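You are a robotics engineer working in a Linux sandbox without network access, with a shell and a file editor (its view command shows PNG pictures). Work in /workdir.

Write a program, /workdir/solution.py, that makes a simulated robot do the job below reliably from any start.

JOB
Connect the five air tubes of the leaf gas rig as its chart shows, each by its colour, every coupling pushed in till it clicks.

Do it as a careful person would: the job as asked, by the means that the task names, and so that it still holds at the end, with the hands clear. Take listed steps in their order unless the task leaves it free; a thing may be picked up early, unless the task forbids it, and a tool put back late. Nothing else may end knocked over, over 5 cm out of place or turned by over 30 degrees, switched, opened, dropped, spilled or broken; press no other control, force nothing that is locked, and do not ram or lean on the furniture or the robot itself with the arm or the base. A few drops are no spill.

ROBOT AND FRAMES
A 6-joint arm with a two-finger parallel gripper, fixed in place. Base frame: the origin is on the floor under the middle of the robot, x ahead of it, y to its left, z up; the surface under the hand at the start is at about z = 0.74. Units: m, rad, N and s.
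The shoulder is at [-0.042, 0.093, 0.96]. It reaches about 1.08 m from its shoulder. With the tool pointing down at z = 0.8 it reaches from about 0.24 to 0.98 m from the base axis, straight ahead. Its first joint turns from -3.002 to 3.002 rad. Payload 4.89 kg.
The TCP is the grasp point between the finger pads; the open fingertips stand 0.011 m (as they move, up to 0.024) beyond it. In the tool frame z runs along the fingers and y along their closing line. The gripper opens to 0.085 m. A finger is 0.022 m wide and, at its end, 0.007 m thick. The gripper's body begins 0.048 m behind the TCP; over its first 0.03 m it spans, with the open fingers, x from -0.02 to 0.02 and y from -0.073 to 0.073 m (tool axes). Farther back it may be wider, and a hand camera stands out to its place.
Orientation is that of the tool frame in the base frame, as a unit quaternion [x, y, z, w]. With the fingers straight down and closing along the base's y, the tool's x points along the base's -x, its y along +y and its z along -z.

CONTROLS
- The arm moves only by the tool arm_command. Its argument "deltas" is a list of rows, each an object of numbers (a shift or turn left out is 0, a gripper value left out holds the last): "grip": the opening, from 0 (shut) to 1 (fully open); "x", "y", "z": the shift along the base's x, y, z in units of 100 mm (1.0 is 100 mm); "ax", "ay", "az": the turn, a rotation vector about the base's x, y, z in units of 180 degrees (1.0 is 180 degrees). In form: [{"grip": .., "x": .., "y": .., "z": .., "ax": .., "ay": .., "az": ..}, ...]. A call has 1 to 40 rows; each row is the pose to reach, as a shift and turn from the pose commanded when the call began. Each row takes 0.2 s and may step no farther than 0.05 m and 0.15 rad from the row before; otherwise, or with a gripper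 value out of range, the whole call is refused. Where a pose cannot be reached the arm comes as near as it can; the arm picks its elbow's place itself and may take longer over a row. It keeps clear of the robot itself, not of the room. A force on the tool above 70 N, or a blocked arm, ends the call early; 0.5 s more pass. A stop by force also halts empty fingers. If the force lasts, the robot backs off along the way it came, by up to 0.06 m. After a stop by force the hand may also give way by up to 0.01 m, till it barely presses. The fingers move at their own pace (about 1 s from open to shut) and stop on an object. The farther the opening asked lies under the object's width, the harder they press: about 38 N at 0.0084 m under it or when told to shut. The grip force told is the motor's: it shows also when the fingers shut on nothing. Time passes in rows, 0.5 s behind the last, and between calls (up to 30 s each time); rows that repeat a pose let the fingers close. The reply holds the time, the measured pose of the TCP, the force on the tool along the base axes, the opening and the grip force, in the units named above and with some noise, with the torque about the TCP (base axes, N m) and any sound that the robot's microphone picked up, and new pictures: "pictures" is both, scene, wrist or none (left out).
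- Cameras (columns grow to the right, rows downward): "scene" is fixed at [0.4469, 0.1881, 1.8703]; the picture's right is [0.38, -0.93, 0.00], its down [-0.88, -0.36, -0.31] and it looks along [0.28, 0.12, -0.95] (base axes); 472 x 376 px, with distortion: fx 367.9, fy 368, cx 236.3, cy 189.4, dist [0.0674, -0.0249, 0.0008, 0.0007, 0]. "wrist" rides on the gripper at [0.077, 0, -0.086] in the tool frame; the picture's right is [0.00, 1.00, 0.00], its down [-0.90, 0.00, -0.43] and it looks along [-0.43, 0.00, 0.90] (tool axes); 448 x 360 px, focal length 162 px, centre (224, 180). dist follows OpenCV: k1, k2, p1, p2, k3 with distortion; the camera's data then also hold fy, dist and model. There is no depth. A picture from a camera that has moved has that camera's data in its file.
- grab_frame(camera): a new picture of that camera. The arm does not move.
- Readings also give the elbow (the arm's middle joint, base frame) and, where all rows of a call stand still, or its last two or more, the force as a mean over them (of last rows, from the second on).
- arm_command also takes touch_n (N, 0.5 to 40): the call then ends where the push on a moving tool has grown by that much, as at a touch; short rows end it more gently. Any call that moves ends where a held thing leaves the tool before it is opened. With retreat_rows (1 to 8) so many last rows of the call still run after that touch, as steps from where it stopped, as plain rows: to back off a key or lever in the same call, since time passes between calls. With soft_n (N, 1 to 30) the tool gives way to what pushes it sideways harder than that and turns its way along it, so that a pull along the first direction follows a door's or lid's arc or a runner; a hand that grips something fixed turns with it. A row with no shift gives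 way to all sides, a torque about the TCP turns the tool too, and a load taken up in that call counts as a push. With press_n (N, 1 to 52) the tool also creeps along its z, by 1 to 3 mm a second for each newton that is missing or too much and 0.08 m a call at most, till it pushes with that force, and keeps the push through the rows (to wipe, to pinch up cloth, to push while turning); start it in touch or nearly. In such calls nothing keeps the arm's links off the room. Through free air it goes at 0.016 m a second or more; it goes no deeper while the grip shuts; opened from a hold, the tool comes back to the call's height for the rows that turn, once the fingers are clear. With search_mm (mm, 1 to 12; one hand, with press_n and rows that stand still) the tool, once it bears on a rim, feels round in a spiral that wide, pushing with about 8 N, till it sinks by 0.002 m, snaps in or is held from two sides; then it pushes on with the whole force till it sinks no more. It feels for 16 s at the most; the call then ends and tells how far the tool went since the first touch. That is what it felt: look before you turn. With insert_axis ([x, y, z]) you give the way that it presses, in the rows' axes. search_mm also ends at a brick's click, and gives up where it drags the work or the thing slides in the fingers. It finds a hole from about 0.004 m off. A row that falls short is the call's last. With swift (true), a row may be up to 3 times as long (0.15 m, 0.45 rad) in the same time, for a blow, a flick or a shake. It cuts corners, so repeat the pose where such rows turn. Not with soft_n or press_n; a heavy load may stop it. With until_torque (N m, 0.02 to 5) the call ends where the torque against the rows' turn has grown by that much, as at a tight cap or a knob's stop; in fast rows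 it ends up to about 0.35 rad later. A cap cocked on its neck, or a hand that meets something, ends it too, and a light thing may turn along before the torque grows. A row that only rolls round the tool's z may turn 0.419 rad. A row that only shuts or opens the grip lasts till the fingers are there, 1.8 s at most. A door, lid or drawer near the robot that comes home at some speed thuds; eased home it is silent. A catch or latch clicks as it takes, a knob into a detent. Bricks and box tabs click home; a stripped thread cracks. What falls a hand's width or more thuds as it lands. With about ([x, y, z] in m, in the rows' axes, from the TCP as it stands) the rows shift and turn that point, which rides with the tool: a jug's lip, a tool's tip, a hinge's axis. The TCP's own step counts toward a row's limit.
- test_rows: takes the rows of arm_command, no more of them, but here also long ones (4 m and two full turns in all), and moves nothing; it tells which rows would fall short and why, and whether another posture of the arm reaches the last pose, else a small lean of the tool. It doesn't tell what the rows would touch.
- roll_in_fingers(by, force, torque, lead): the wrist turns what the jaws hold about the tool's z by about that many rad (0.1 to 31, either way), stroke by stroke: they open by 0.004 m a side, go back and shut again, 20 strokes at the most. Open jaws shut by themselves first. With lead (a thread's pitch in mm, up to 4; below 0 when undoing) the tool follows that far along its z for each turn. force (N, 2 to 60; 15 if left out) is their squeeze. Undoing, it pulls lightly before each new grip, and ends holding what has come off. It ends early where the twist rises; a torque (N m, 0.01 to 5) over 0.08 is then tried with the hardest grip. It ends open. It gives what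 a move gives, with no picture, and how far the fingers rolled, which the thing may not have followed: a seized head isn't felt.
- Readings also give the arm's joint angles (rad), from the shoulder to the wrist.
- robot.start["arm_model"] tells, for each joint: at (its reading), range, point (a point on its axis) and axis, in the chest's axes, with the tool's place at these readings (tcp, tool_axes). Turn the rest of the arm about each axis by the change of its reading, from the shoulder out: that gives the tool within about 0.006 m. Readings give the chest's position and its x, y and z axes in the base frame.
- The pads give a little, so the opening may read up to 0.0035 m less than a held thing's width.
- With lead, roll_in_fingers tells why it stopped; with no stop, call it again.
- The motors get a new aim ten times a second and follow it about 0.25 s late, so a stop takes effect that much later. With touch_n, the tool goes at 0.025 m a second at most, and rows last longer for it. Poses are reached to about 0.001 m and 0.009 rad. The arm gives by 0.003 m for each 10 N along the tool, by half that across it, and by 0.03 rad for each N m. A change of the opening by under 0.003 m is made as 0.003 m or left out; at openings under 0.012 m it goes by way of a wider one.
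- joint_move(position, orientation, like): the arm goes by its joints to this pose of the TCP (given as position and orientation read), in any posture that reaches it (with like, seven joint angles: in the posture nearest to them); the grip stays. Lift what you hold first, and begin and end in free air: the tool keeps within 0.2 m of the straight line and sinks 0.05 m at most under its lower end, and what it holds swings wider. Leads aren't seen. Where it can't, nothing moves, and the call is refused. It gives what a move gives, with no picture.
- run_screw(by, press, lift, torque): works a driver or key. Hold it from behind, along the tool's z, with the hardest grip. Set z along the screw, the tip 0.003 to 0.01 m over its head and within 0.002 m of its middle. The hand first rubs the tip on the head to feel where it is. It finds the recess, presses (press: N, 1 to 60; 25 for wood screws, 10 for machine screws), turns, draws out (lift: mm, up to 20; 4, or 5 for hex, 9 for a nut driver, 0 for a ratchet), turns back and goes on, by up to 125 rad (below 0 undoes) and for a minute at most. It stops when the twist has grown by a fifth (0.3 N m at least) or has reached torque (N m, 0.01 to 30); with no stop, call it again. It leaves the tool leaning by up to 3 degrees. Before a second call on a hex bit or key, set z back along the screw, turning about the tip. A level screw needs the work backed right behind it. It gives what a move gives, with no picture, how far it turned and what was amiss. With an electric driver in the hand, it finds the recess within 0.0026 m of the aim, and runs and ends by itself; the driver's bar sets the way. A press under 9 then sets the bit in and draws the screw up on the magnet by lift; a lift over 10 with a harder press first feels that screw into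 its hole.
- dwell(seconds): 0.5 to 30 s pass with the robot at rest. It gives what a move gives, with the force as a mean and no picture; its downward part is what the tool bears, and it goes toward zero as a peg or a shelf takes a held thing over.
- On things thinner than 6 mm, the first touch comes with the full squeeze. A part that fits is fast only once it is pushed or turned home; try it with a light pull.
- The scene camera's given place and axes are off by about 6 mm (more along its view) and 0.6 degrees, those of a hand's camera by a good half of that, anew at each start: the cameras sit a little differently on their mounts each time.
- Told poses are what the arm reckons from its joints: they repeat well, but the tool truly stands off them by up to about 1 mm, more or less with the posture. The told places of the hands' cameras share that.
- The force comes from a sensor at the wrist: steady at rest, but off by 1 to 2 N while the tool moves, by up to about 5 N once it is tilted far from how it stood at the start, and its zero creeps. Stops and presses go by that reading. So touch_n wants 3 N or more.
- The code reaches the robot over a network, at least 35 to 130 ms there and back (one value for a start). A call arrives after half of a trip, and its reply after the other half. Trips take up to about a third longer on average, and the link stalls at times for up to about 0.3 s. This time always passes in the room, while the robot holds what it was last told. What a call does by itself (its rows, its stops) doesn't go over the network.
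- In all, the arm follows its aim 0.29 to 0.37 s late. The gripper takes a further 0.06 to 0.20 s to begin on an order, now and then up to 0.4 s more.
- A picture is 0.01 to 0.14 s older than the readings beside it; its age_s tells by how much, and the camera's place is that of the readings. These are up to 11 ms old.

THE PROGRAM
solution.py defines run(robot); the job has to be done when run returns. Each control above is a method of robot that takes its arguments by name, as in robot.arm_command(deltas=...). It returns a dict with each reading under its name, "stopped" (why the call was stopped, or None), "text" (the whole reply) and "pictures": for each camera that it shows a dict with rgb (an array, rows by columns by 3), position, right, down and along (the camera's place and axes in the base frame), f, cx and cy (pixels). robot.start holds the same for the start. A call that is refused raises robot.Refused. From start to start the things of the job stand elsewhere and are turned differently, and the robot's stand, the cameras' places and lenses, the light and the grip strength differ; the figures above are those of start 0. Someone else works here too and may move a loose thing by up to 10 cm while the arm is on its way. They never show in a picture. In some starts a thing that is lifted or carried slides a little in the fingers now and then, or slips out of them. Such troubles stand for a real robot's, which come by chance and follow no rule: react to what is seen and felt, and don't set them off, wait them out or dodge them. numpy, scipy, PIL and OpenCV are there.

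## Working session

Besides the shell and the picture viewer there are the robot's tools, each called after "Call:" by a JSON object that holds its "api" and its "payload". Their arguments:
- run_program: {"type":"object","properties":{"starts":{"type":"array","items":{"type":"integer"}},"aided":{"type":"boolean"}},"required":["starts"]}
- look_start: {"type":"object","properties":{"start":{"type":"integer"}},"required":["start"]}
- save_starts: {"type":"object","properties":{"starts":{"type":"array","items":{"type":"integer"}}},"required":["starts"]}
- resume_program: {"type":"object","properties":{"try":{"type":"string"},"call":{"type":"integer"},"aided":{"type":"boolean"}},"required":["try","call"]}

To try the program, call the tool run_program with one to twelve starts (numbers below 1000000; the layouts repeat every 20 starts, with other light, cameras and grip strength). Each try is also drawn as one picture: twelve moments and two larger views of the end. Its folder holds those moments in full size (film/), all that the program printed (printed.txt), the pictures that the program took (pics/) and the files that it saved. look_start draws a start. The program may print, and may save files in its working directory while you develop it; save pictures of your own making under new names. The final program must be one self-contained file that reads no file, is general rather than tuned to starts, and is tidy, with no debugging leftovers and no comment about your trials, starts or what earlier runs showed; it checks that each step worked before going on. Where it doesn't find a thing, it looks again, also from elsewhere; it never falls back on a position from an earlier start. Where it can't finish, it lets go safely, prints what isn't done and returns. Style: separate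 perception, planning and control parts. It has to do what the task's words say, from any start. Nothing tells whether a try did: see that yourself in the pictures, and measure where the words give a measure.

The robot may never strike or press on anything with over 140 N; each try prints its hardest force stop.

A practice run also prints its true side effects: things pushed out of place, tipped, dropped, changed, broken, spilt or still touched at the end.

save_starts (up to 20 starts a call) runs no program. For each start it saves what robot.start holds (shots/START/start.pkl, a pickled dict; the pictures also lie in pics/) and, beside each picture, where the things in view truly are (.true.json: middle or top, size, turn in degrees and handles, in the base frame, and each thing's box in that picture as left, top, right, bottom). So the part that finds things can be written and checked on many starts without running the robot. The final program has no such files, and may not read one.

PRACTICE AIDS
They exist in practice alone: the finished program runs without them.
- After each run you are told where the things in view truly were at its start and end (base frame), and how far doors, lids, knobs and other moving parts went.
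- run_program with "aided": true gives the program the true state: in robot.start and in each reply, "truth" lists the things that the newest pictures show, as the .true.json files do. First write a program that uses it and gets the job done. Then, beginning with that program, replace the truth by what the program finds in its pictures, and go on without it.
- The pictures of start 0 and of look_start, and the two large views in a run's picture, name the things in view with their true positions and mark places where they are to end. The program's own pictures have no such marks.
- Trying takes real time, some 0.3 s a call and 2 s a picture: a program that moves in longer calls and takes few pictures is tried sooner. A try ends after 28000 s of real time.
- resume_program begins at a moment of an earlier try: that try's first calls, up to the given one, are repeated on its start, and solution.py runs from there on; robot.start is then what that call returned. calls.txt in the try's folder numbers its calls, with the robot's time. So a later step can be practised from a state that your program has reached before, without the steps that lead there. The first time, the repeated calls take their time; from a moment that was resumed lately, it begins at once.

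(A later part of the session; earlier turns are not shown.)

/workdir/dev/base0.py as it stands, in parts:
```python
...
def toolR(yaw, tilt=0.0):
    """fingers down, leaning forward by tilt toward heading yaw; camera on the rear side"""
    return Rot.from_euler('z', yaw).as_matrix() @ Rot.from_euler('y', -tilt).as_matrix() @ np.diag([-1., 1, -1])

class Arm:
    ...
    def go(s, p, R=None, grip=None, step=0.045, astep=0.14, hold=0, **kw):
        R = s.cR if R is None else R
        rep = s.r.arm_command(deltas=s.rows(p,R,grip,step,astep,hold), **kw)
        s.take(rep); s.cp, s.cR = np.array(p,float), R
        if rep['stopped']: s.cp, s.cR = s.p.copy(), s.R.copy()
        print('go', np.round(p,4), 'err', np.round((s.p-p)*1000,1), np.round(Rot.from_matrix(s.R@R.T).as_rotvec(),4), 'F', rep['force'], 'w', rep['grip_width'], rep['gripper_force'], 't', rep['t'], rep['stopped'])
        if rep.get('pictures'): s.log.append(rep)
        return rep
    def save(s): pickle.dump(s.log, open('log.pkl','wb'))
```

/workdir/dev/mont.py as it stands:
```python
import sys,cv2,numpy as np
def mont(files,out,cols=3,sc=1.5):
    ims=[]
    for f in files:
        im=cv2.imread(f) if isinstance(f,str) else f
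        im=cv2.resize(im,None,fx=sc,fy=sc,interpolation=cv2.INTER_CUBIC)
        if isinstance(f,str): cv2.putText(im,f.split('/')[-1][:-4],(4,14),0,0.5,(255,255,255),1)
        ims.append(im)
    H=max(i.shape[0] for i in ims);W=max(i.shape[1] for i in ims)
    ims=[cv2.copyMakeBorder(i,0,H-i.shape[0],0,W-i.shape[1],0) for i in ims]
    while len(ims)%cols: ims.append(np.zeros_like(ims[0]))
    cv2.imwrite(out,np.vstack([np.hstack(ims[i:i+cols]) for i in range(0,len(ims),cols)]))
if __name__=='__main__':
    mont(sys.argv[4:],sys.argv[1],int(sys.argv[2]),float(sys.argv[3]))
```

View /workdir/v/a.png

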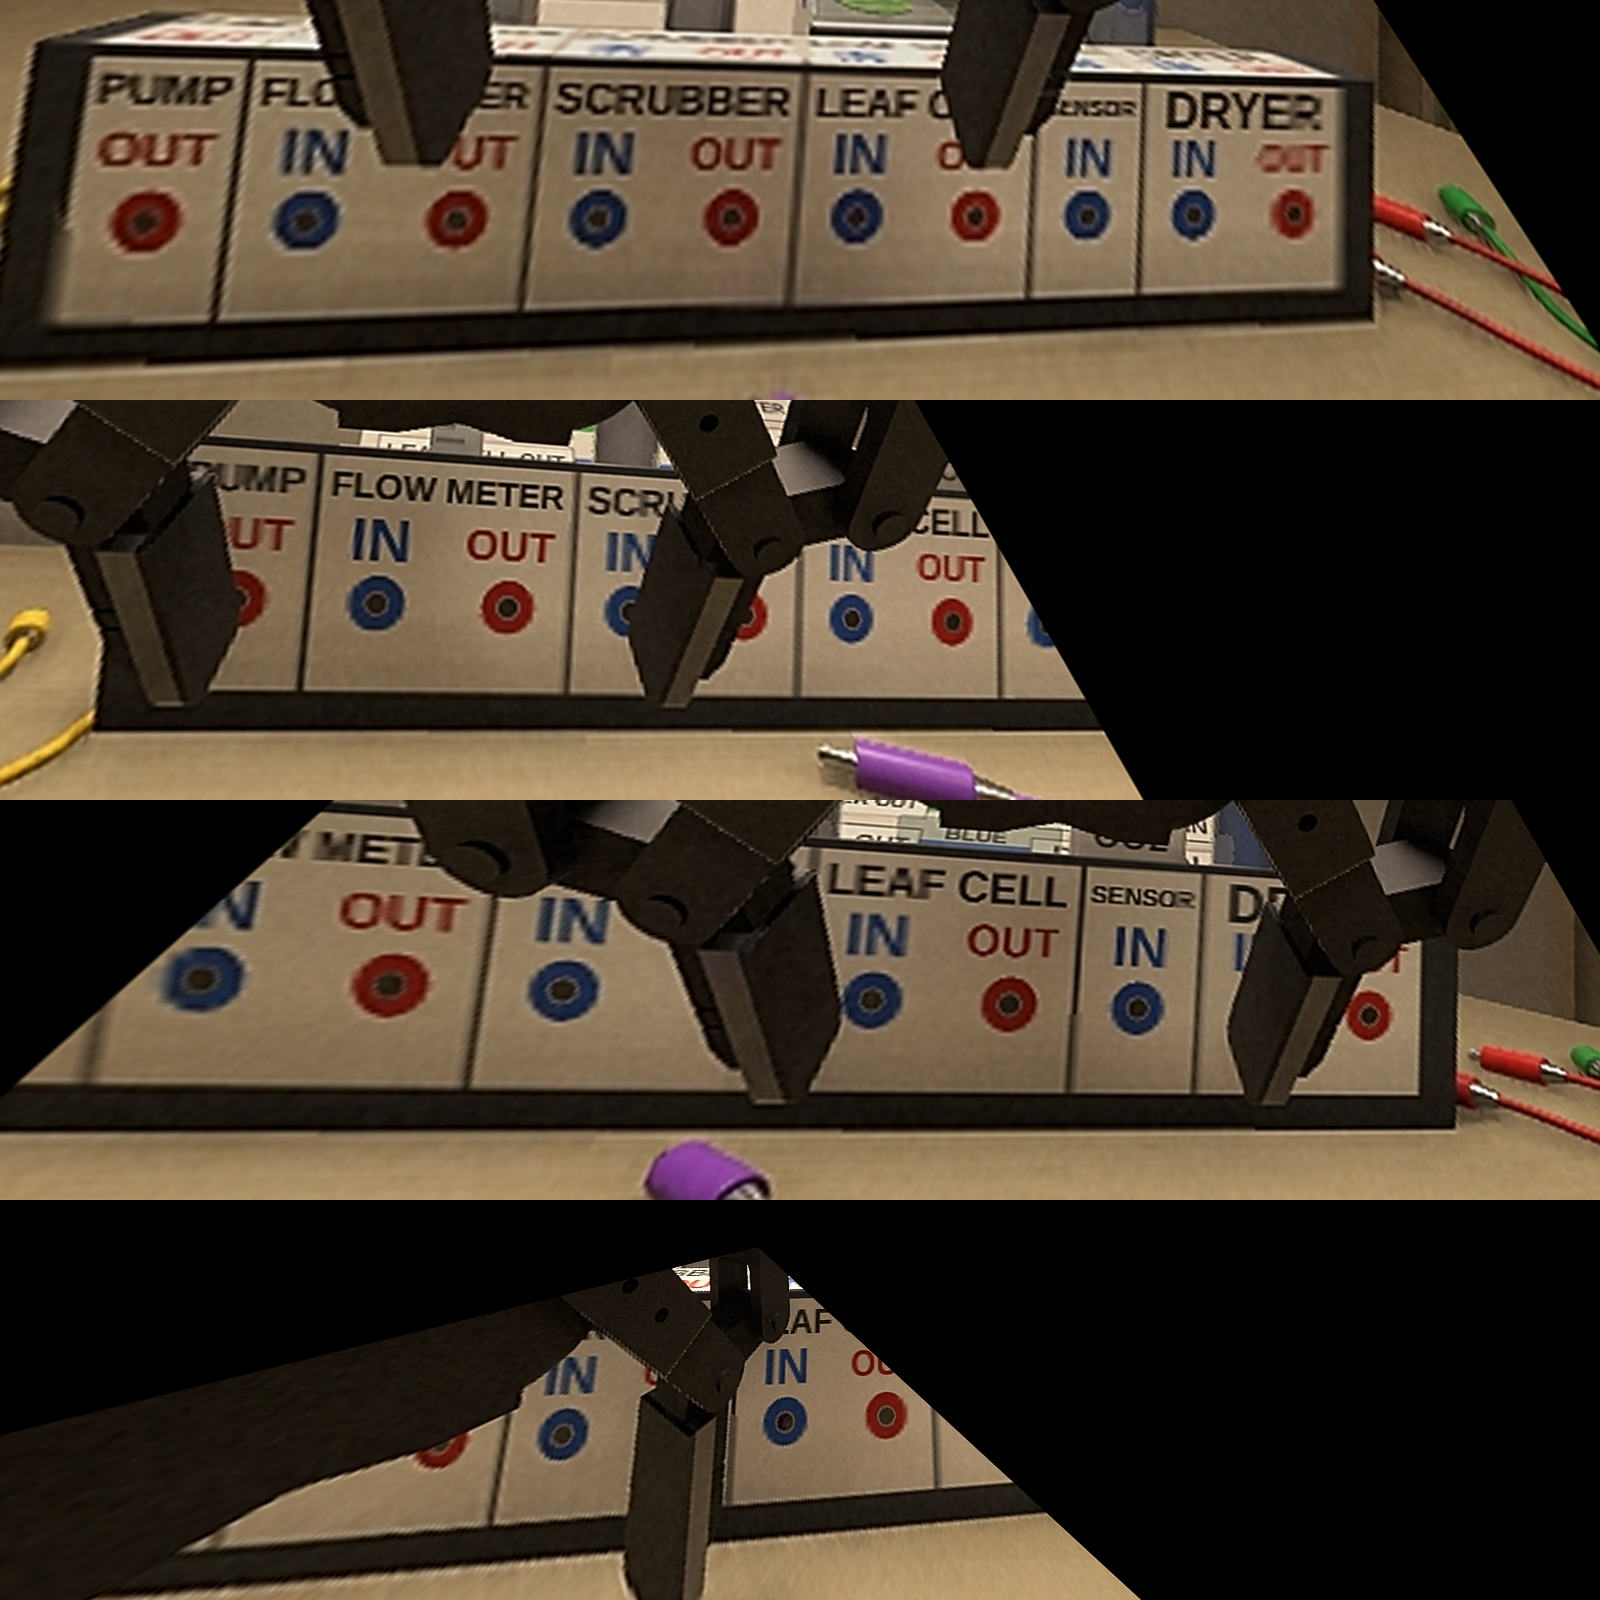

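```bash
cd /workdir; sed -i 's/^clicks\[6\]=.*/clicks[6]={5:(465,587),4:(540,555),2:(726,476),1:(845,425)}/' dev/m1.py; python3 dev/m1.py | head -50
```

```text
skip 0 8
skip 0 7
skip 0 5
skip 0 3
skip 0 1
[ 0.58859  0.50113  0.7809   0.78479  0.04196 -0.00089  0.0014   0.00618
 -0.00382  0.00697 -0.00345] 44.96498684309283 0.12571111515635755
[1.09273642e-04 8.84617983e-05 1.30692382e-04 5.52593450e-04
 1.62036147e-05 1.07732184e-04 1.07771104e-04 1.03924118e-04
 3.77216635e-04 4.01604507e-04 3.95684012e-04]
0 9 [0.05 0.16] 0.0145
0 6 [0.03 0.02] 0.0169
0 4 [ 0.13 -0.17] 0.0146
0 2 [-0.12 -0.07] 0.0146
0 0 [0.13 0.08] 0.0146
1 9 [0.1  0.03] 0.0183
1 8 [ 0.03 -0.05] 0.0169
1 7 [-0.11  0.07] 0.017
1 6 [-0.21  0.19] 0.017
1 5 [0.01 0.17] 0.0156
1 4 [-0.07  0.01] 0.017
1 3 [ 0.02 -0.05] 0.0157
1 2 [-0.1  -0.02] 0.0171
1 1 [-0.03 -0.16] 0.0171
1 0 [0.09 0.11] 0.0186
2 6 [-0.05  0.07] 0.0194
2 5 [ 0.08 -0.06] 0.0185
2 2 [ 0.12 -0.22] 0.0165
2 1 [ 0.04 -0.21] 0.0155
3 9 [-0.46 -0.07] 0.0196
3 7 [0.27 0.17] 0.0166
3 6 [0.13 0.21] 0.0166
3 5 [0.1  0.05] 0.0177
3 3 [-0.02  0.05] 0.0178
3 2 [0.08 0.23] 0.0189
4 7 [0.11 0.08] 0.0227
4 6 [-0.14  0.06] 0.0186
4 5 [-0.06 -0.01] 0.0154
4 3 [-0.11 -0.12] 0.0121
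4 2 [-0.18 -0.07] 0.0104
4 1 [-0.14 -0.33] 0.0083
4 0 [ 0.03 -0.  ] 0.0089
5 6 [ 0.01 -0.07] 0.0241
5 5 [ 0.03 -0.04] 0.0186
5 3 [0.04 0.11] 0.0121
6 5 [ 0.13 -0.13] 0.0139
6 4 [ 0.13 -0.07] 0.0158
6 2 [-0.1   0.06] 0.0216
6 1 [-0.05 -0.03] 0.0265
[ 0.0767  0.0002 -0.0858] [-0.4305  0.0013  0.9026] [ 3.0e-04  1.0e+00 -1.3e-03]
```

View /workdir/v/a.png

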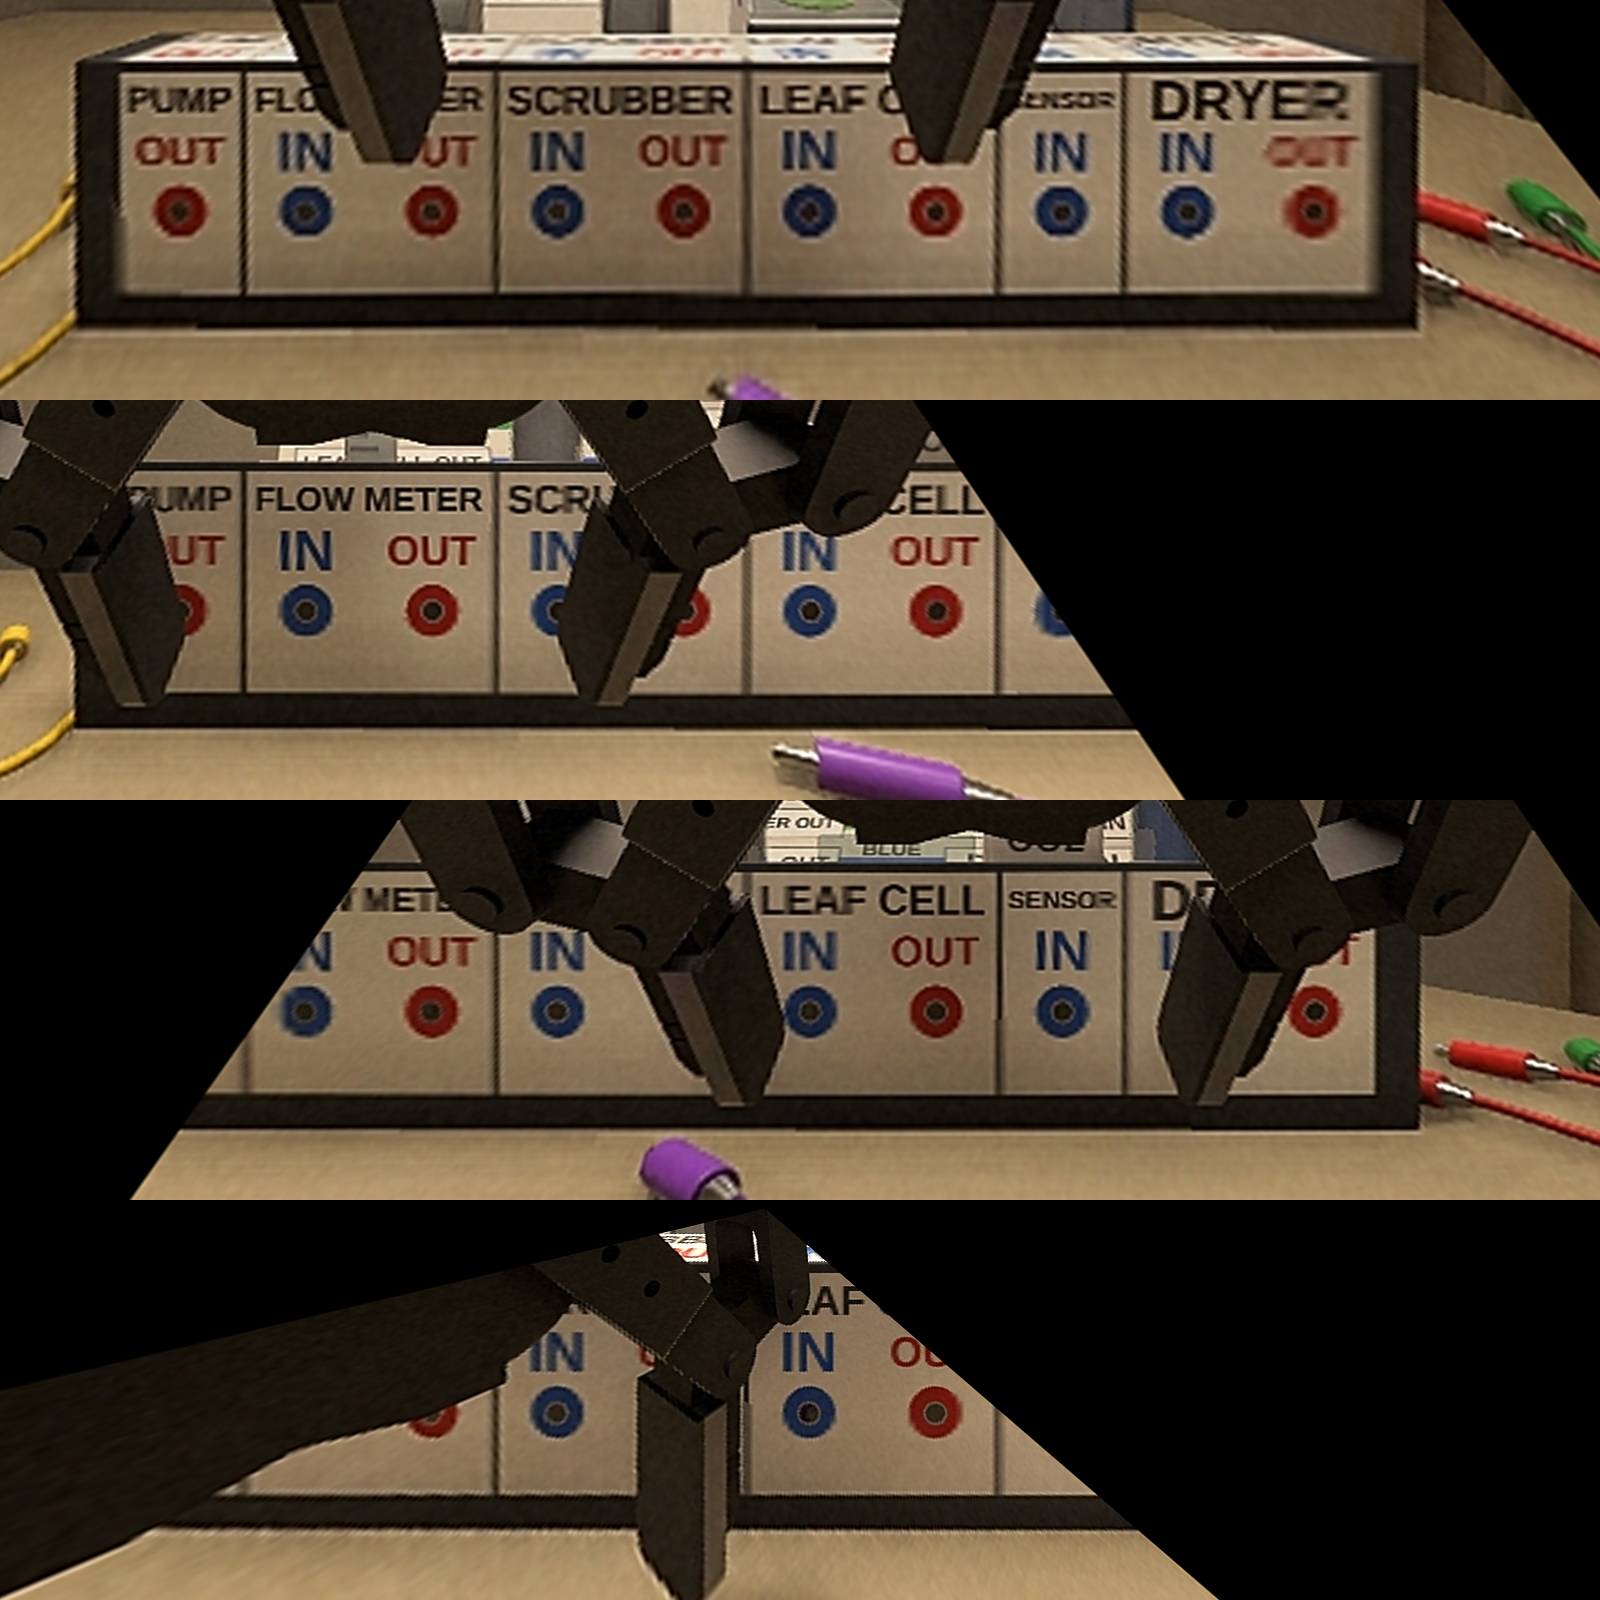

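```bash
cd /workdir; cat dev/base0.py > solution.py; cat >> solution.py <<'E'

def run(robot):
    a=Arm(robot); z=np.array([0,0,1.])
    yaw=0.78479; f=np.array([np.cos(yaw),np.sin(yaw),0]); r=np.array([f[1],-f[0],0])
    port=lambda k: np.array([0.58859,0.50113,0.7809])+0.04196*k*r
    tilt=np.radians(18)
    p=np.array([0.641,0.327,0.7465]); y2=np.radians(99); d=np.array([np.cos(y2),np.sin(y2),0])
    R=toolR(y2,tilt)
    tip=p-0.003*d; tip[2]=0.74+0.011*np.sin(tilt)+0.001
    g=tip-0.024*R[:,2]
    a.go(g+0.12*z,R,grip=0.35)
    a.go(g+0.02*z,R,hold=2,pictures='wrist')
    a.go(g-0.006*z,R,step=0.004,touch_n=4)
    print(a.rep['text'])
    a.go(g,R,hold=2,pictures='wrist')
    a.go(g,R,grip=0,hold=2,pictures='wrist')
    print(a.rep['text'])
    a.go(g+0.08*z,R,hold=2,pictures='both')
    off=R.T@(p-g)
    R2=toolR(yaw,tilt)
    at=lambda s: port(7)-(0.022+s)*f-R2@off
    a.go(at(0.05)+0.04*z,R2,hold=2,pictures='wrist')
    a.go(at(0.02),R2,hold=2,pictures='both')
    a.go(at(0.004),R2,hold=2,pictures='wrist')
    for s in (0.002,0,-0.002,-0.004,-0.006,-0.008,-0.010,-0.012,-0.014):
        rep=a.go(at(s),R2,hold=2)
        print(s, rep['mean force'], np.dot(rep['mean force'],f), rep['moment'], [l for l in rep['text'].split('\n') if 'sound' in l or 'click' in l])
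        if np.dot(rep['mean force'],f)<-30: break
    a.go(a.cp,R2,hold=2,pictures='both')
    a.go(a.cp,R2,grip=0.35,hold=2,pictures='wrist')
    a.go(a.cp+0.06*z-0.02*f,R2,hold=2,pictures='both')
    a.go(a.cp+0.06*z-0.08*f,toolR(yaw,0),grip=1,hold=2,pictures='both')
    a.save()
E
```

```text
(no output)
```

Call:
{"api": "run_program", "payload": {"starts": [0], "aided": true}}

```text
start 0: the program ran to its end; ended at 35 s after 22 calls; force stops 0; side effects: none; picture: runs/003_start0/film.png
truly, at the start (base frame, m): red tube middle [0.909, 0.122, 0.745]; red coupling middle [0.976, 0.193, 0.747], turned -25.0 degrees; yellow tube middle [0.553, 0.558, 0.743]; yellow coupling middle [0.567, 0.643, 0.746], turned -13.0 degrees; yellow coupling middle [0.619, 0.631, 0.746], turned -14.0 degrees; green tube middle [0.932, 0.115, 0.744]; green coupling middle [1.016, 0.16, 0.746], turned -82.0 degrees; green coupling middle [1.028, 0.1, 0.746], turned -81.0 degrees; blue tube middle [0.398, 0.605, 0.743]; blue coupling middle [0.414, 0.698, 0.746], turned -26.0 degrees; blue coupling middle [0.463, 0.675, 0.746], turned -26.0 degrees; purple tube middle [0.681, 0.241, 0.743]; purple coupling middle [0.641, 0.327, 0.746], turned 9.0 degrees; purple coupling middle [0.694, 0.335, 0.746], turned 9.0 degrees
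truly, at the end (base frame, m): red tube middle [0.909, 0.122, 0.745]; red coupling middle [0.976, 0.193, 0.747], turned -25.0 degrees; yellow tube middle [0.553, 0.558, 0.743]; yellow coupling middle [0.567, 0.643, 0.746], turned -13.0 degrees; yellow coupling middle [0.619, 0.631, 0.746], turned -14.0 degrees; green tube middle [0.932, 0.115, 0.744]; green coupling middle [1.016, 0.16, 0.746], turned -82.0 degrees; green coupling middle [1.028, 0.1, 0.746], turned -81.0 degrees; blue tube middle [0.398, 0.605, 0.743]; blue coupling middle [0.414, 0.698, 0.746], turned -26.0 degrees; blue coupling middle [0.463, 0.675, 0.746], turned -26.0 degrees; purple tube middle [0.737, 0.213, 0.756]; purple coupling middle [0.787, 0.285, 0.78], turned -45.0 degrees; purple coupling middle [0.706, 0.291, 0.747], turned 32.0 degrees; tube chart middle [0.921, 0.555, 0.873], turned -45.0 degrees
0.5 -0.2 -0.1] [-0.0017 -0.0019  0.0044] F [-0.1, 1.0, 0.2] w 0.0128 37.6 t 14.3 None
go [0.7591 0.2563 0.8016] err [-0.6 -0.4 -0.1] [-0.0017 -0.0019  0.0044] F [-0.4, 0.0, 1.0] w 0.0128 37.7 t 15.8 None
go [0.7704 0.2676 0.8016] err [-0.5 -0.4 -0.1] [-0.0017 -0.0019  0.0044] F [-0.8, 0.2, 0.6] w 0.0128 37.9 t 17.1 None
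go [0.7718 0.269  0.8016] err [-0.5  0.  -0. ] [-0.0017 -0.0019  0.0044] F [-0.1, 0.5, 0.4] w 0.0128 37.5 t 18.4 None
0.002 [-0.36, 0.21, 0.34] -0.10631111833151079 [-0.08, 0.01, -0.02] []
go [0.7732 0.2704 0.8016] err [-0.4  0.4 -0.2] [-0.0017 -0.0019  0.0044] F [-0.6, 0.1, 0.6] w 0.0128 37.4 t 19.6 None
0 [-0.36, 0.2, 0.49] -0.11337788447135515 [-0.04, -0.05, -0.02] []
go [0.7746 0.2718 0.8016] err [-0.7 -1.  -0.3] [-0.0022  0.      0.0027] F [-1.1, -2.7, 0.1] w 0.0128 37.6 t 20.9 None
-0.002 [-0.81, -2.3, 0.16] -2.198460928517752 [-0.14, -0.04, -0.07] []
go [0.776  0.2732 0.8016] err [-1.2 -1.4 -0.4] [-0.003   0.0019  0.0028] F [-1.8, -3.7, 0.7] w 0.0128 37.9 t 22.2 None
-0.004 [-2.23, -4.1, 0.65] -4.475180929025585 [-0.14, 0.02, -0.06] []
go [0.7775 0.2746 0.8016] err [-1.8 -2.4 -0.3] [-0.0057  0.0032  0.0019] F [-5.3, -6.5, 1.4] w 0.0128 37.9 t 23.5 None
-0.006 [-5.23, -6.35, 1.28] -8.187813371059258 [-0.18, 0.05, -0.07] []
go [0.7789 0.2761 0.8016] err [-2.3 -2.7 -0.1] [-0.0064  0.005   0.002 ] F [-8.1, -7.0, 1.2] w 0.0128 37.2 t 24.8 None
-0.008 [-8.0, -6.85, 1.19] -10.501028300643233 [-0.19, 0.04, -0.04] []
go [0.7803 0.2775 0.8016] err [-3.  -3.8 -0.2] [-0.0079  0.0087  0.0022] F [-11.4, -9.0, 1.4] w 0.0128 37.7 t 26.1 None
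-0.01 [-11.1, -8.9, 1.43] -14.143079088565642 [-0.23, 0.05, -0.04] []
go [0.7817 0.2789 0.8016] err [-4.  -4.4  0.1] [-0.0105  0.0098  0.0021] F [-13.0, -12.0, 2.1] w 0.0128 37.3 t 27.4 None
-0.012 [-12.84, -11.87, 2.17] -17.47302246722926 [-0.27, 0.11, -0.04] []
go [0.7831 0.2803 0.8016] err [-2.7 -3.3 -0.1] [-0.0087  0.0062 -0.    ] F [-8.7, -9.8, 2.0] w 0.0128 37.6 t 28.6 None
-0.014 [-8.44, -9.43, 2.02] -12.635570106939822 [-0.1, 0.04, -0.01] []
go [0.7831 0.2803 0.8016] err [-2.7 -3.3 -0.1] [-0.0087  0.0062 -0.    ] F [-8.7, -9.8, 2.1] w 0.0128 37.6 t 29.9 None
go [0.7831 0.2803 0.8016] err [-2.7 -3.3 -0.1] [-0.008   0.0044 -0.0001] F [-0.7, -0.3, 0.9] w 0.0296 0.1 t 32.0 None
go [0.769  0.2662 0.8616] err [-1.  -0.4 -0. ] [-0.0049 -0.0029 -0.0006] F [0.0, 0.6, 0.2] w 0.0296 0.1 t 33.5 None
go [0.7124 0.2096 0.9216] err [-0.9  0.2  0.1] [ 0.0011  0.0026 -0.0007] F [-0.3, 0.5, -0.4] w 0.0852 0.2 t 35.2 None
```

```bash
cd /workdir; head -50 runs/003_start0/printed.txt | cut -c1-200; python3 - <<'E'
import pickle
L=pickle.load(open('runs/003_start0/log.pkl','rb'))
for r in L:
    print(r['t'],r['position'],[(x['centre'],x['yaw'],x['tilt']) for x in r['truth'] if x['name']=='purple coupling'],[k for k in r if k not in L[0]])
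E
python3 dev/mont.py v/a.png 4 1 $(ls runs/003_start0/pics/*wrist.png | tail -n +2)
```

```text
go [0.6426 0.3167 0.8872] err [ 0.2  0.2 -1. ] [0.0019 0.0033 0.004 ] F [-0.4, 0.0, 0.0] w 0.0304 0.2 t 3.3 None
go [0.6426 0.3167 0.7872] err [-0.1  0.1 -0.3] [ 0.002   0.0014 -0.002 ] F [-0.3, -0.2, 0.9] w 0.0304 0.0 t 5.0 None
go [0.6426 0.3167 0.7612] err [0.3 0.3 5.2] [ 0.002   0.0014 -0.002 ] F [-0.8, 0.1, 1.5] w 0.0299 0.0 t 7.1 stopped in row 7: the force on the tool changed by as much as was asked; the commanded pose 
t: 7.1
position: [0.6429, 0.317, 0.7664]
orientation: [0.75, -0.642, -0.12, -0.102]
force: [-0.8, 0.1, 1.5]
moment: [-0.09, -0.06, -0.01]
grip_width: 0.0299
gripper_force: 0.0
joint angles: [0.176, 0.684, 0.0, 1.733, 2.421, 1.255, -1.55]
elbow: [0.323, 0.0541, 1.2892]
joints allow a turn about the tool's z of: [4.538, -1.396]
chest position: [0.0, 0.0001, 0.9599]
chest axes: [[1.0, 0.0, 0.0], [0.0, 1.0, 0.0], [0.0, 0.0, 1.0]]
stopped in row 7: the force on the tool changed by as much as was asked; the commanded pose now lies on the row's line, as far along as the tool got
go [0.6426 0.3167 0.7672] err [-0.4 -0.1 -0.1] [ 0.002   0.0014 -0.002 ] F [-0.1, 0.5, 0.4] w 0.0304 0.0 t 8.4 None
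go [0.6426 0.3167 0.7672] err [-0.4 -0.1 -0.1] [-0.0078 -0.001  -0.0009] F [-0.4, 0.1, 0.7] w 0.0128 38.2 t 10.3 None
t: 10.3
position: [0.6422, 0.3166, 0.7671]
orientation: [0.751, -0.642, -0.116, -0.099]
force: [-0.4, 0.1, 0.7]
mean force: [-0.08, 0.23, 0.67]
moment: [-0.05, -0.05, -0.01]
grip_width: 0.0128
gripper_force: 38.2
joint angles: [0.18, 0.681, 0.0, 1.735, 2.424, 1.264, -1.546]
elbow: [0.322, 0.055, 1.2901]
joints allow a turn about the tool's z of: [4.538, -1.396]
chest position: [0.0, 0.0001, 0.9599]
chest axes: [[1.0, 0.0, 0.0], [0.0, 1.0, 0.0], [0.0, 0.0, 1.0]]
go [0.6426 0.3167 0.8472] err [-0.7  0.1  0.2] [-0.0078 -0.001  -0.0009] F [-0.1, 0.0, -0.5] w 0.0128 37.5 t 11.8 None
go [0.7378 0.2351 0.8416] err [-0.5 -0.2 -0.1] [-0.0017 -0.0019  0.0044] F [-0.1, 1.0, 0.2] w 0.0128 37.6 t 14.3 None
go [0.7591 0.2563 0.8016] err [-0.6 -0.4 -0.1] [-0.0017 -0.0019  0.0044] F [-0.4, 0.0, 1.0] w 0.0128 37.7 t 15.8 None
go [0.7704 0.2676 0.8016] err [-0.5 -0.4 -0.1] [-0.0017 -0.0019  0.0044] F [-0.8, 0.2, 0.6] w 0.0128 37.9 t 17.1 None
go [0.7718 0.269  0.8016] err [-0.5  0.  -0. ] [-0.0017 -0.0019  0.0044] F [-0.1, 0.5, 0.4] w 0.0128 37.5 t 18.4 None
0.002 [-0.36, 0.21, 0.34] -0.10631111833151079 [-0.08, 0.01, -0.02] []
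go [0.7732 0.2704 0.8016] err [-0.4  0.4 -0.2] [-0.0017 -0.0019  0.0044] F [-0.6, 0.1, 0.6] w 0.0128 37.4 t 19.6 None
0 [-0.36, 0.2, 0.49] -0.11337788447135515 [-0.04, -0.05, -0.02] []
go [0.7746 0.2718 0.8016] err [-0.7 -1.  -0.3] [-0.0022  0.      0.0027] F [-1.1, -2.7, 0.1] w 0.0128 37.6 t 20.9 None
-0.002 [-0.81, -2.3, 0.16] -2.198460928517752 [-0.14, -0.04, -0.07] []
go [0.776  0.2732 0.8016] err [-1.2 -1.4 -0.4] [-0.003   0.0019  0.0028] F [-1.8, -3.7, 0.7] w 0.0128 37.9 t 22.2 None
-0.004 [-2.23, -4.1, 0.65] -4.475180929025585 [-0.14, 0.02, -0.06] []
go [0.7775 0.2746 0.8016] err [-1.8 -2.4 -0.3] [-0.0057  0.0032  0.0019] F [-5.3, -6.5, 1.4] w 0.0128 37.9 t 23.5 None
-0.006 [-5.23, -6.35, 1.28] -8.187813371059258 [-0.18, 0.05, -0.07] []
go [0.7789 0.2761 0.8016] err [-2.3 -2.7 -0.1] [-0.0064  0.005   0.002 ] F [-8.1, -7.0, 1.2] w 0.0128 37.2 t 24.8 None
-0.008 [-8.0, -6.85, 1.19] -10.501028300643233 [-0.19, 0.04, -0.04] []
go [0.7803 0.2775 0.8016] err [-3.  -3.8 -0.2] [-0.0079  0.0087  0.0022] F [-11.4, -9.0, 1.4] w 0.0128 37.7 t 26.1 None
-0.01 [-11.1, -8.9, 1.43] -14.143079088565642 [-0.23, 0.05, -0.04] []
go [0.7817 0.2789 0.8016] err [-4.  -4.4  0.1] [-0.0105  0.0098  0.0021] F [-13.0, -12.0, 2.1] w 0.0128 37.3 t 27.4 None
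5.0 [0.6425, 0.3168, 0.7869] [([0.641, 0.327, 0.746], 9.0, 90), ([0.694, 0.335, 0.746], 9.0, 90)] []
8.4 [0.6422, 0.3166, 0.7671] [([0.641, 0.327, 0.746], 9.0, 90), ([0.694, 0.335, 0.746], 9.0, 90)] []
10.3 [0.6422, 0.3166, 0.7671] [([0.64, 0.327, 0.747], 9.0, 90), ([0.694, 0.335, 0.746], 9.0, 90)] []
11.8 [0.6419, 0.3168, 0.8474] [([0.64, 0.327, 0.827], 9.0, 90), ([0.698, 0.336, 0.746], 3.0, 90)] []
14.3 [0.7373, 0.2349, 0.8415] [([0.744, 0.243, 0.821], -44.0, 91), ([0.702, 0.291, 0.747], 6.0, 90)] []
15.8 [0.7585, 0.2559, 0.8015] [([0.765, 0.264, 0.781], -44.0, 91), ([0.702, 0.288, 0.747], 13.0, 90)] []
17.1 [0.7699, 0.2672, 0.8015] [([0.776, 0.275, 0.781], -44.0, 91), ([0.704, 0.289, 0.747], 23.0, 90)] []
29.9 [0.7804, 0.277, 0.8015] [([0.787, 0.285, 0.78], -45.0, 89), ([0.706, 0.291, 0.747], 32.0, 90)] []
32.0 [0.7804, 0.277, 0.8015] [([0.787, 0.285, 0.78], -45.0, 89), ([0.706, 0.291, 0.747], 32.0, 90)] []
33.5 [0.768, 0.2658, 0.8616] [([0.787, 0.285, 0.78], -45.0, 89), ([0.706, 0.291, 0.747], 32.0, 90)] []
35.2 [0.7115, 0.2098, 0.9217] [([0.787, 0.285, 0.78], -45.0, 89), ([0.706, 0.291, 0.747], 32.0, 90)] []
```

View /workdir/v/a.png

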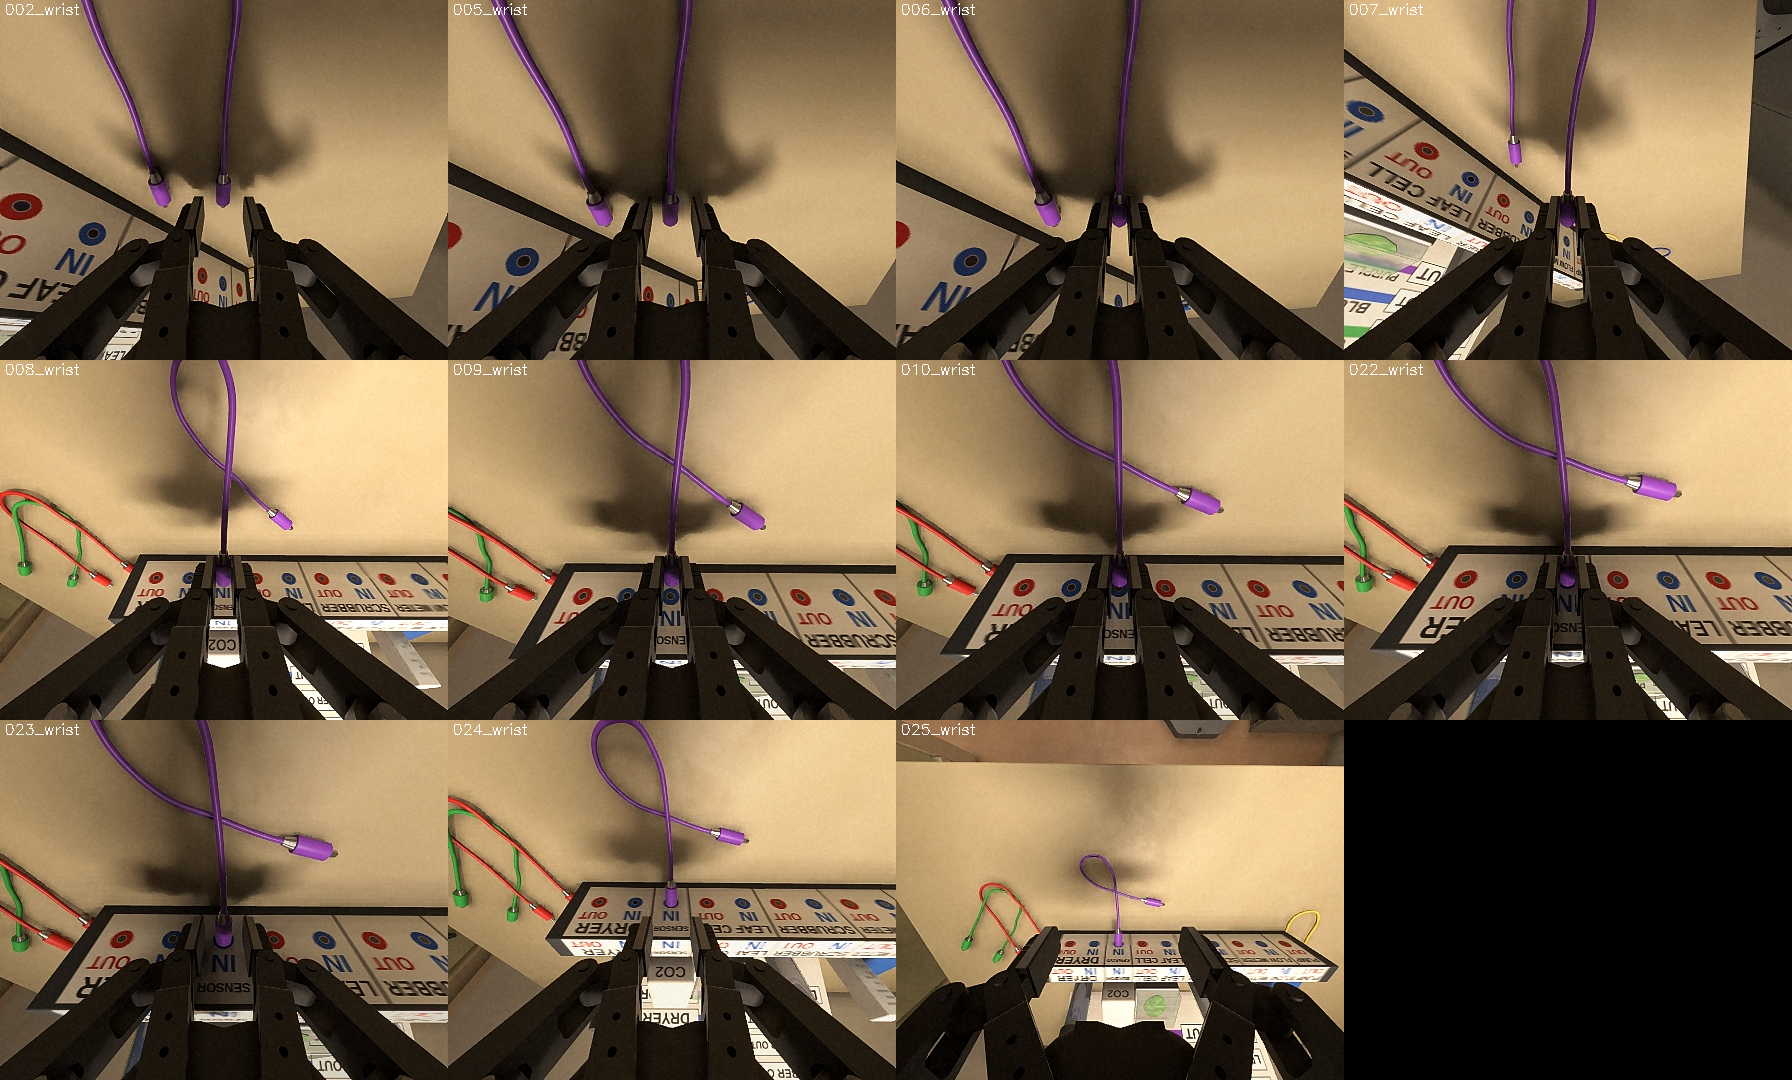

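```bash
cd /workdir; cat dev/base0.py > solution.py; cat >> solution.py <<'E'

def run(robot):
    a=Arm(robot); z=np.array([0,0,1.])
    yaw=0.78479; f=np.array([np.cos(yaw),np.sin(yaw),0]); r=np.array([f[1],-f[0],0])
    port=lambda k: np.array([0.58859,0.50113,0.7809])+0.04196*k*r
    tilt=np.radians(18)
    p=np.array([0.641,0.327,0.7465]); y2=np.radians(99); d=np.array([np.cos(y2),np.sin(y2),0])
    R=toolR(y2,tilt)
    tip=p-0.003*d; tip[2]=0.74+0.011*np.sin(tilt)+0.001
    g=tip-0.024*R[:,2]
    a.go(g+0.12*z,R,grip=0.35)
    a.go(g,R,hold=2)
    a.go(g,R,grip=0,hold=2)
    for h in (0.12,0.18,0.26):
        a.go(g+h*z,R,hold=5,pictures='wrist'); print([(x['centre'],x.get('yaw'),x.get('tilt'),x.get('corners')) for x in a.rep['truth'] if 'purple' in x['name']])
    off=R.T@(p-g)
    R2=toolR(yaw,tilt)
    at=lambda s: port(7)-(0.022+s)*f-R2@off
    a.go(at(0.10)+0.22*z,R2,hold=5,pictures='both');print([(x['centre'],x.get('yaw'),x.get('tilt'),x.get('corners')) for x in a.rep['truth'] if 'purple' in x['name']])
    a.go(at(0.10),R2,hold=2,pictures='both');print([(x['centre'],x.get('yaw'),x.get('tilt'),x.get('corners')) for x in a.rep['truth'] if 'purple' in x['name']])
    a.go(at(0.004),R2,hold=2,pictures='wrist');print([(x['centre'],x.get('yaw'),x.get('tilt'),x.get('corners')) for x in a.rep['truth'] if 'purple' in x['name']])
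    for dy,dz in [(0,0.006),(0,.003),(0,.002),(0,.001),(0,0),(0,-.001),(0,-.002),(0,-.003),(.003,0),(.002,0),(.001,0),(-.001,0),(-.002,0),(-.003,0)]:
        o=dy*r+dz*z
        a.go(at(0.004)+o,R2,hold=1)
        rep=a.go(at(-0.005)+o,R2,hold=3,step=0.003)
        print('OFF',dy,dz,'F',np.round([np.dot(rep['mean force'],v) for v in (f,r,z)],1),'depth',np.round([np.dot(a.p-at(0),v)*1000 for v in (f,r,z)],1))
        a.go(at(0.004)+o,R2,hold=1)
    a.go(at(0.004),R2,hold=1)
    rep=a.go(at(-0.018),R2,hold=3,step=0.002,pictures='wrist')
    print(rep['text'],rep.keys())
    a.go(a.cp,R2,grip=0.35,hold=2,pictures='wrist')
    a.go(a.cp+0.06*z-0.02*f,R2,hold=2,pictures='both')
    a.go(a.cp+0.06*z-0.08*f,toolR(yaw,0),grip=1,hold=2,pictures='both')
    a.save()
E
```

```text
(no output)
```

Call:
{"api": "run_program", "payload": {"starts": [0], "aided": true}}

```text
start 0: the program ran to its end; ended at 90 s after 56 calls; force stops 0; side effects: none; picture: runs/004_start0/film.png
truly, at the start (base frame, m): red tube middle [0.909, 0.122, 0.745]; red coupling middle [0.976, 0.193, 0.747], turned -25.0 degrees; yellow tube middle [0.553, 0.558, 0.743]; yellow coupling middle [0.567, 0.643, 0.746], turned -13.0 degrees; yellow coupling middle [0.619, 0.631, 0.746], turned -14.0 degrees; green tube middle [0.932, 0.115, 0.744]; green coupling middle [1.016, 0.16, 0.746], turned -82.0 degrees; green coupling middle [1.028, 0.1, 0.746], turned -81.0 degrees; blue tube middle [0.398, 0.605, 0.743]; blue coupling middle [0.414, 0.698, 0.746], turned -26.0 degrees; blue coupling middle [0.463, 0.675, 0.746], turned -26.0 degrees; purple tube middle [0.681, 0.241, 0.743]; purple coupling middle [0.641, 0.327, 0.746], turned 9.0 degrees; purple coupling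 middle [0.694, 0.335, 0.746], turned 9.0 degrees
truly, at the end (base frame, m): red tube middle [0.909, 0.122, 0.745]; red coupling middle [0.976, 0.193, 0.747], turned -25.0 degrees; yellow tube middle [0.553, 0.558, 0.743]; yellow coupling middle [0.567, 0.643, 0.746], turned -13.0 degrees; yellow coupling middle [0.619, 0.631, 0.746], turned -14.0 degrees; green tube middle [0.932, 0.115, 0.744]; green coupling middle [1.016, 0.16, 0.746], turned -82.0 degrees; green coupling middle [1.028, 0.1, 0.746], turned -81.0 degrees; blue tube middle [0.398, 0.605, 0.743]; blue coupling middle [0.414, 0.698, 0.746], turned -26.0 degrees; blue coupling middle [0.463, 0.675, 0.746], turned -26.0 degrees; purple tube middle [0.746, 0.209, 0.752]; purple coupling middle [0.787, 0.285, 0.78], turned -45.0 degrees; purple coupling middle [0.68, 0.259, 0.747], turned 65.0 degrees; tube chart middle [0.921, 0.555, 0.873], turned -45.0 degrees
0.2, 0.5, 0.0] w 0.0128 37.4 t 68.1 None
go [0.7761 0.2746 0.8016] err [-0.4 -2.1 -0.1] [-0.0043  0.0016 -0.0019] F [-2.2, -6.1, 0.8] w 0.0128 37.8 t 70.2 None
OFF -0.001 0 F [-5.8  2.5  0.6] depth [ 3.2  0.3 -0.1]
go [0.7697 0.2683 0.8016] err [-0.2  0.  -0.4] [ 0.0025 -0.0002  0.0013] F [-0.3, 0.0, 0.4] w 0.0128 38.0 t 71.3 None
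go [0.769  0.269  0.8016] err [ 0.1  0.4 -0.6] [ 0.0004 -0.001   0.0028] F [-0.4, 0.4, 0.3] w 0.0128 38.0 t 72.4 None
go [0.7753 0.2754 0.8016] err [-0.5 -2.9 -0.3] [-0.006   0.0013 -0.0048] F [-1.3, -7.0, 1.1] w 0.0128 37.8 t 74.5 None
OFF -0.002 0 F [-5.7  3.9  0.9] depth [ 2.6 -0.4 -0.3]
go [0.769  0.269  0.8016] err [-0.2  0.4 -0.4] [ 0.0025 -0.0002  0.0013] F [0.1, 0.2, 0.1] w 0.0128 37.6 t 75.6 None
go [0.7683 0.2697 0.8016] err [ 0.   0.5 -0.6] [ 0.0022 -0.0003  0.0031] F [0.3, 0.2, 0.3] w 0.0128 37.8 t 76.7 None
go [0.7746 0.2761 0.8016] err [-2.4 -2.4 -0.3] [-0.0043  0.0059  0.0005] F [-8.6, -6.3, 2.1] w 0.0128 38.5 t 78.7 None
OFF -0.003 0 F [-10.2  -1.3   2. ] depth [ 1.6 -3.1 -0.3]
go [0.7683 0.2697 0.8016] err [-0.2  0.2 -0.5] [ 0.0025 -0.0002  0.0013] F [-0.2, 0.4, 0.7] w 0.0128 37.9 t 79.8 None
go [0.7704 0.2676 0.8016] err [-0.1 -0.2 -0.4] [ 0.0025 -0.0002  0.0013] F [-0.3, 0.4, 0.4] w 0.0128 37.9 t 80.9 None
go [0.786  0.2831 0.8016] err [-4.6 -5.1  0.3] [-0.01    0.0146  0.    ] F [-15.7, -13.4, 4.0] w 0.0128 37.3 t 84.6 None
t: 84.6
position: [0.7814, 0.278, 0.8019]
orientation: [-0.378, 0.914, 0.058, 0.136]
force: [-15.7, -13.4, 4.0]
mean force: [-15.66, -13.33, 3.83]
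moment: [-0.28, 0.28, 0.04]
grip_width: 0.0128
gripper_force: 37.3
joint angles: [0.136, 0.782, 0.0, 1.487, 2.506, 1.391, -0.627]
elbow: [0.3561, 0.0479, 1.261]
joints allow a turn about the tool's z of: [3.665, -2.443]
chest position: [-0.0004, -0.0002, 0.9599]
chest axes: [[1.0, 0.0, 0.0004], [0.0, 1.0, 0.0003], [-0.0004, -0.0003, 1.0]]
heard: snap dict_keys(['stopped', 'text', 't', 'position', 'orientation', 'force', 'mean force', 'moment', 'grip_width', 'gripper_force', 'joint angles', 'elbow', "joints allow a turn about the tool's z of", 'chest position', 'chest axes', 'heard', 'truth', 'pictures'])
go [0.786  0.2831 0.8016] err [-4.6 -5.2  0.4] [-0.0126  0.0157 -0.0002] F [-0.4, 0.4, 0.7] w 0.0296 0.0 t 86.5 None
go [0.7718 0.269  0.8616] err [-0.1 -0.1 -0.3] [0.0016 0.002  0.0007] F [0.1, 0.6, -0.1] w 0.0296 0.0 t 88.0 None
go [0.7152 0.2125 0.9216] err [ 0.2 -0.2 -0.4] [ 0.0037  0.0015 -0.0034] F [0.3, 0.8, -0.2] w 0.0852 0.1 t 89.7 None
```

```bash
cd /workdir; grep -v '^go' runs/004_start0/printed.txt | cut -c1-420;  python3 dev/mont.py v/a.png 4 1 $(ls runs/004_start0/pics/*.png | tail -n +3)
```

```text
[([0.669, 0.246, 0.8], None, None, [[0.652, 0.2, 0.81], [0.675, 0.197, 0.779], [0.699, 0.317, 0.75], [0.644, 0.308, 0.866]]), ([0.641, 0.327, 0.866], 9.0, 90, None), ([0.699, 0.337, 0.748], -13.0, 83, None)]
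[([0.668, 0.254, 0.841], None, None, [[0.652, 0.214, 0.858], [0.67, 0.21, 0.823], [0.698, 0.322, 0.76], [0.644, 0.308, 0.926]]), ([0.641, 0.327, 0.926], 9.0, 90, None), ([0.699, 0.34, 0.751], -52.0, 63, None)]
[([0.646, 0.24, 0.905], None, None, [[0.629, 0.209, 0.905], [0.638, 0.212, 0.879], [0.644, 0.307, 1.006], [0.644, 0.307, 1.006]]), ([0.641, 0.327, 1.006], 9.0, 90, None), ([0.679, 0.256, 0.761], -126.0, 20, None)]
[([0.648, 0.172, 0.895], None, None, [[0.616, 0.158, 0.886], [0.695, 0.193, 1.001], [0.673, 0.204, 0.773], [0.616, 0.158, 0.891]]), ([0.709, 0.208, 1.001], -45.0, 90, None), ([0.678, 0.216, 0.758], -168.0, 39, None)]
[([0.659, 0.133, 0.754], None, None, [[0.62, 0.103, 0.751], [0.651, 0.079, 0.743], [0.695, 0.193, 0.781], [0.68, 0.192, 0.746]]), ([0.709, 0.207, 0.781], -45.0, 90, None), ([0.678, 0.212, 0.747], 4.0, 90, None)]
[([0.743, 0.199, 0.753], None, None, [[0.735, 0.152, 0.747], [0.773, 0.159, 0.742], [0.763, 0.262, 0.781], [0.7, 0.241, 0.746]]), ([0.777, 0.276, 0.781], -45.0, 90, None), ([0.682, 0.249, 0.747], 67.0, 90, None)]
OFF 0 0.006 F [-13.7  -0.6   3.1] depth [ 0.8 -0.   6. ]
OFF 0 0.003 F [-6.7  1.  -1. ] depth [3.2 0.3 1.6]
OFF 0 0.002 F [-5.9  0.8  0.7] depth [3.  0.5 1.5]
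OFF 0 0.001 F [-5.9  1.   1.3] depth [3.  0.3 1.2]
OFF 0 0 F [-6.6  1.   2. ] depth [3.3 0.3 0.7]
OFF 0 -0.001 F [-6.1  0.4  1.7] depth [ 3.2  0.3 -0.5]
OFF 0 -0.002 F [-5.3  1.4  2.3] depth [ 3.1  0.3 -1.8]
OFF 0 -0.003 F [-5.6  0.4  2.6] depth [ 3.1  0.3 -2.6]
OFF 0.003 0 F [-6.4 -3.6 -1.5] depth [ 3.5  1.1 -1.9]
OFF 0.002 0 F [-5.9 -2.4 -0.6] depth [ 3.7  0.8 -1.1]
OFF 0.001 0 F [-5.8 -0.9  1.1] depth [ 3.4  0.8 -0.3]
OFF -0.001 0 F [-5.8  2.5  0.6] depth [ 3.2  0.3 -0.1]
OFF -0.002 0 F [-5.7  3.9  0.9] depth [ 2.6 -0.4 -0.3]
OFF -0.003 0 F [-10.2  -1.3   2. ] depth [ 1.6 -3.1 -0.3]
t: 84.6
position: [0.7814, 0.278, 0.8019]
orientation: [-0.378, 0.914, 0.058, 0.136]
force: [-15.7, -13.4, 4.0]
mean force: [-15.66, -13.33, 3.83]
moment: [-0.28, 0.28, 0.04]
grip_width: 0.0128
gripper_force: 37.3
joint angles: [0.136, 0.782, 0.0, 1.487, 2.506, 1.391, -0.627]
elbow: [0.3561, 0.0479, 1.261]
joints allow a turn about the tool's z of: [3.665, -2.443]
chest position: [-0.0004, -0.0002, 0.9599]
chest axes: [[1.0, 0.0, 0.0004], [0.0, 1.0, 0.0003], [-0.0004, -0.0003, 1.0]]
heard: snap dict_keys(['stopped', 'text', 't', 'position', 'orientation', 'force', 'mean force', 'moment', 'grip_width', 'gripper_force', 'joint angles', 'elbow', "joints allow a turn about the tool's z of", 'chest position', 'chest axes', 'heard', 'truth', 'pictures'])
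```

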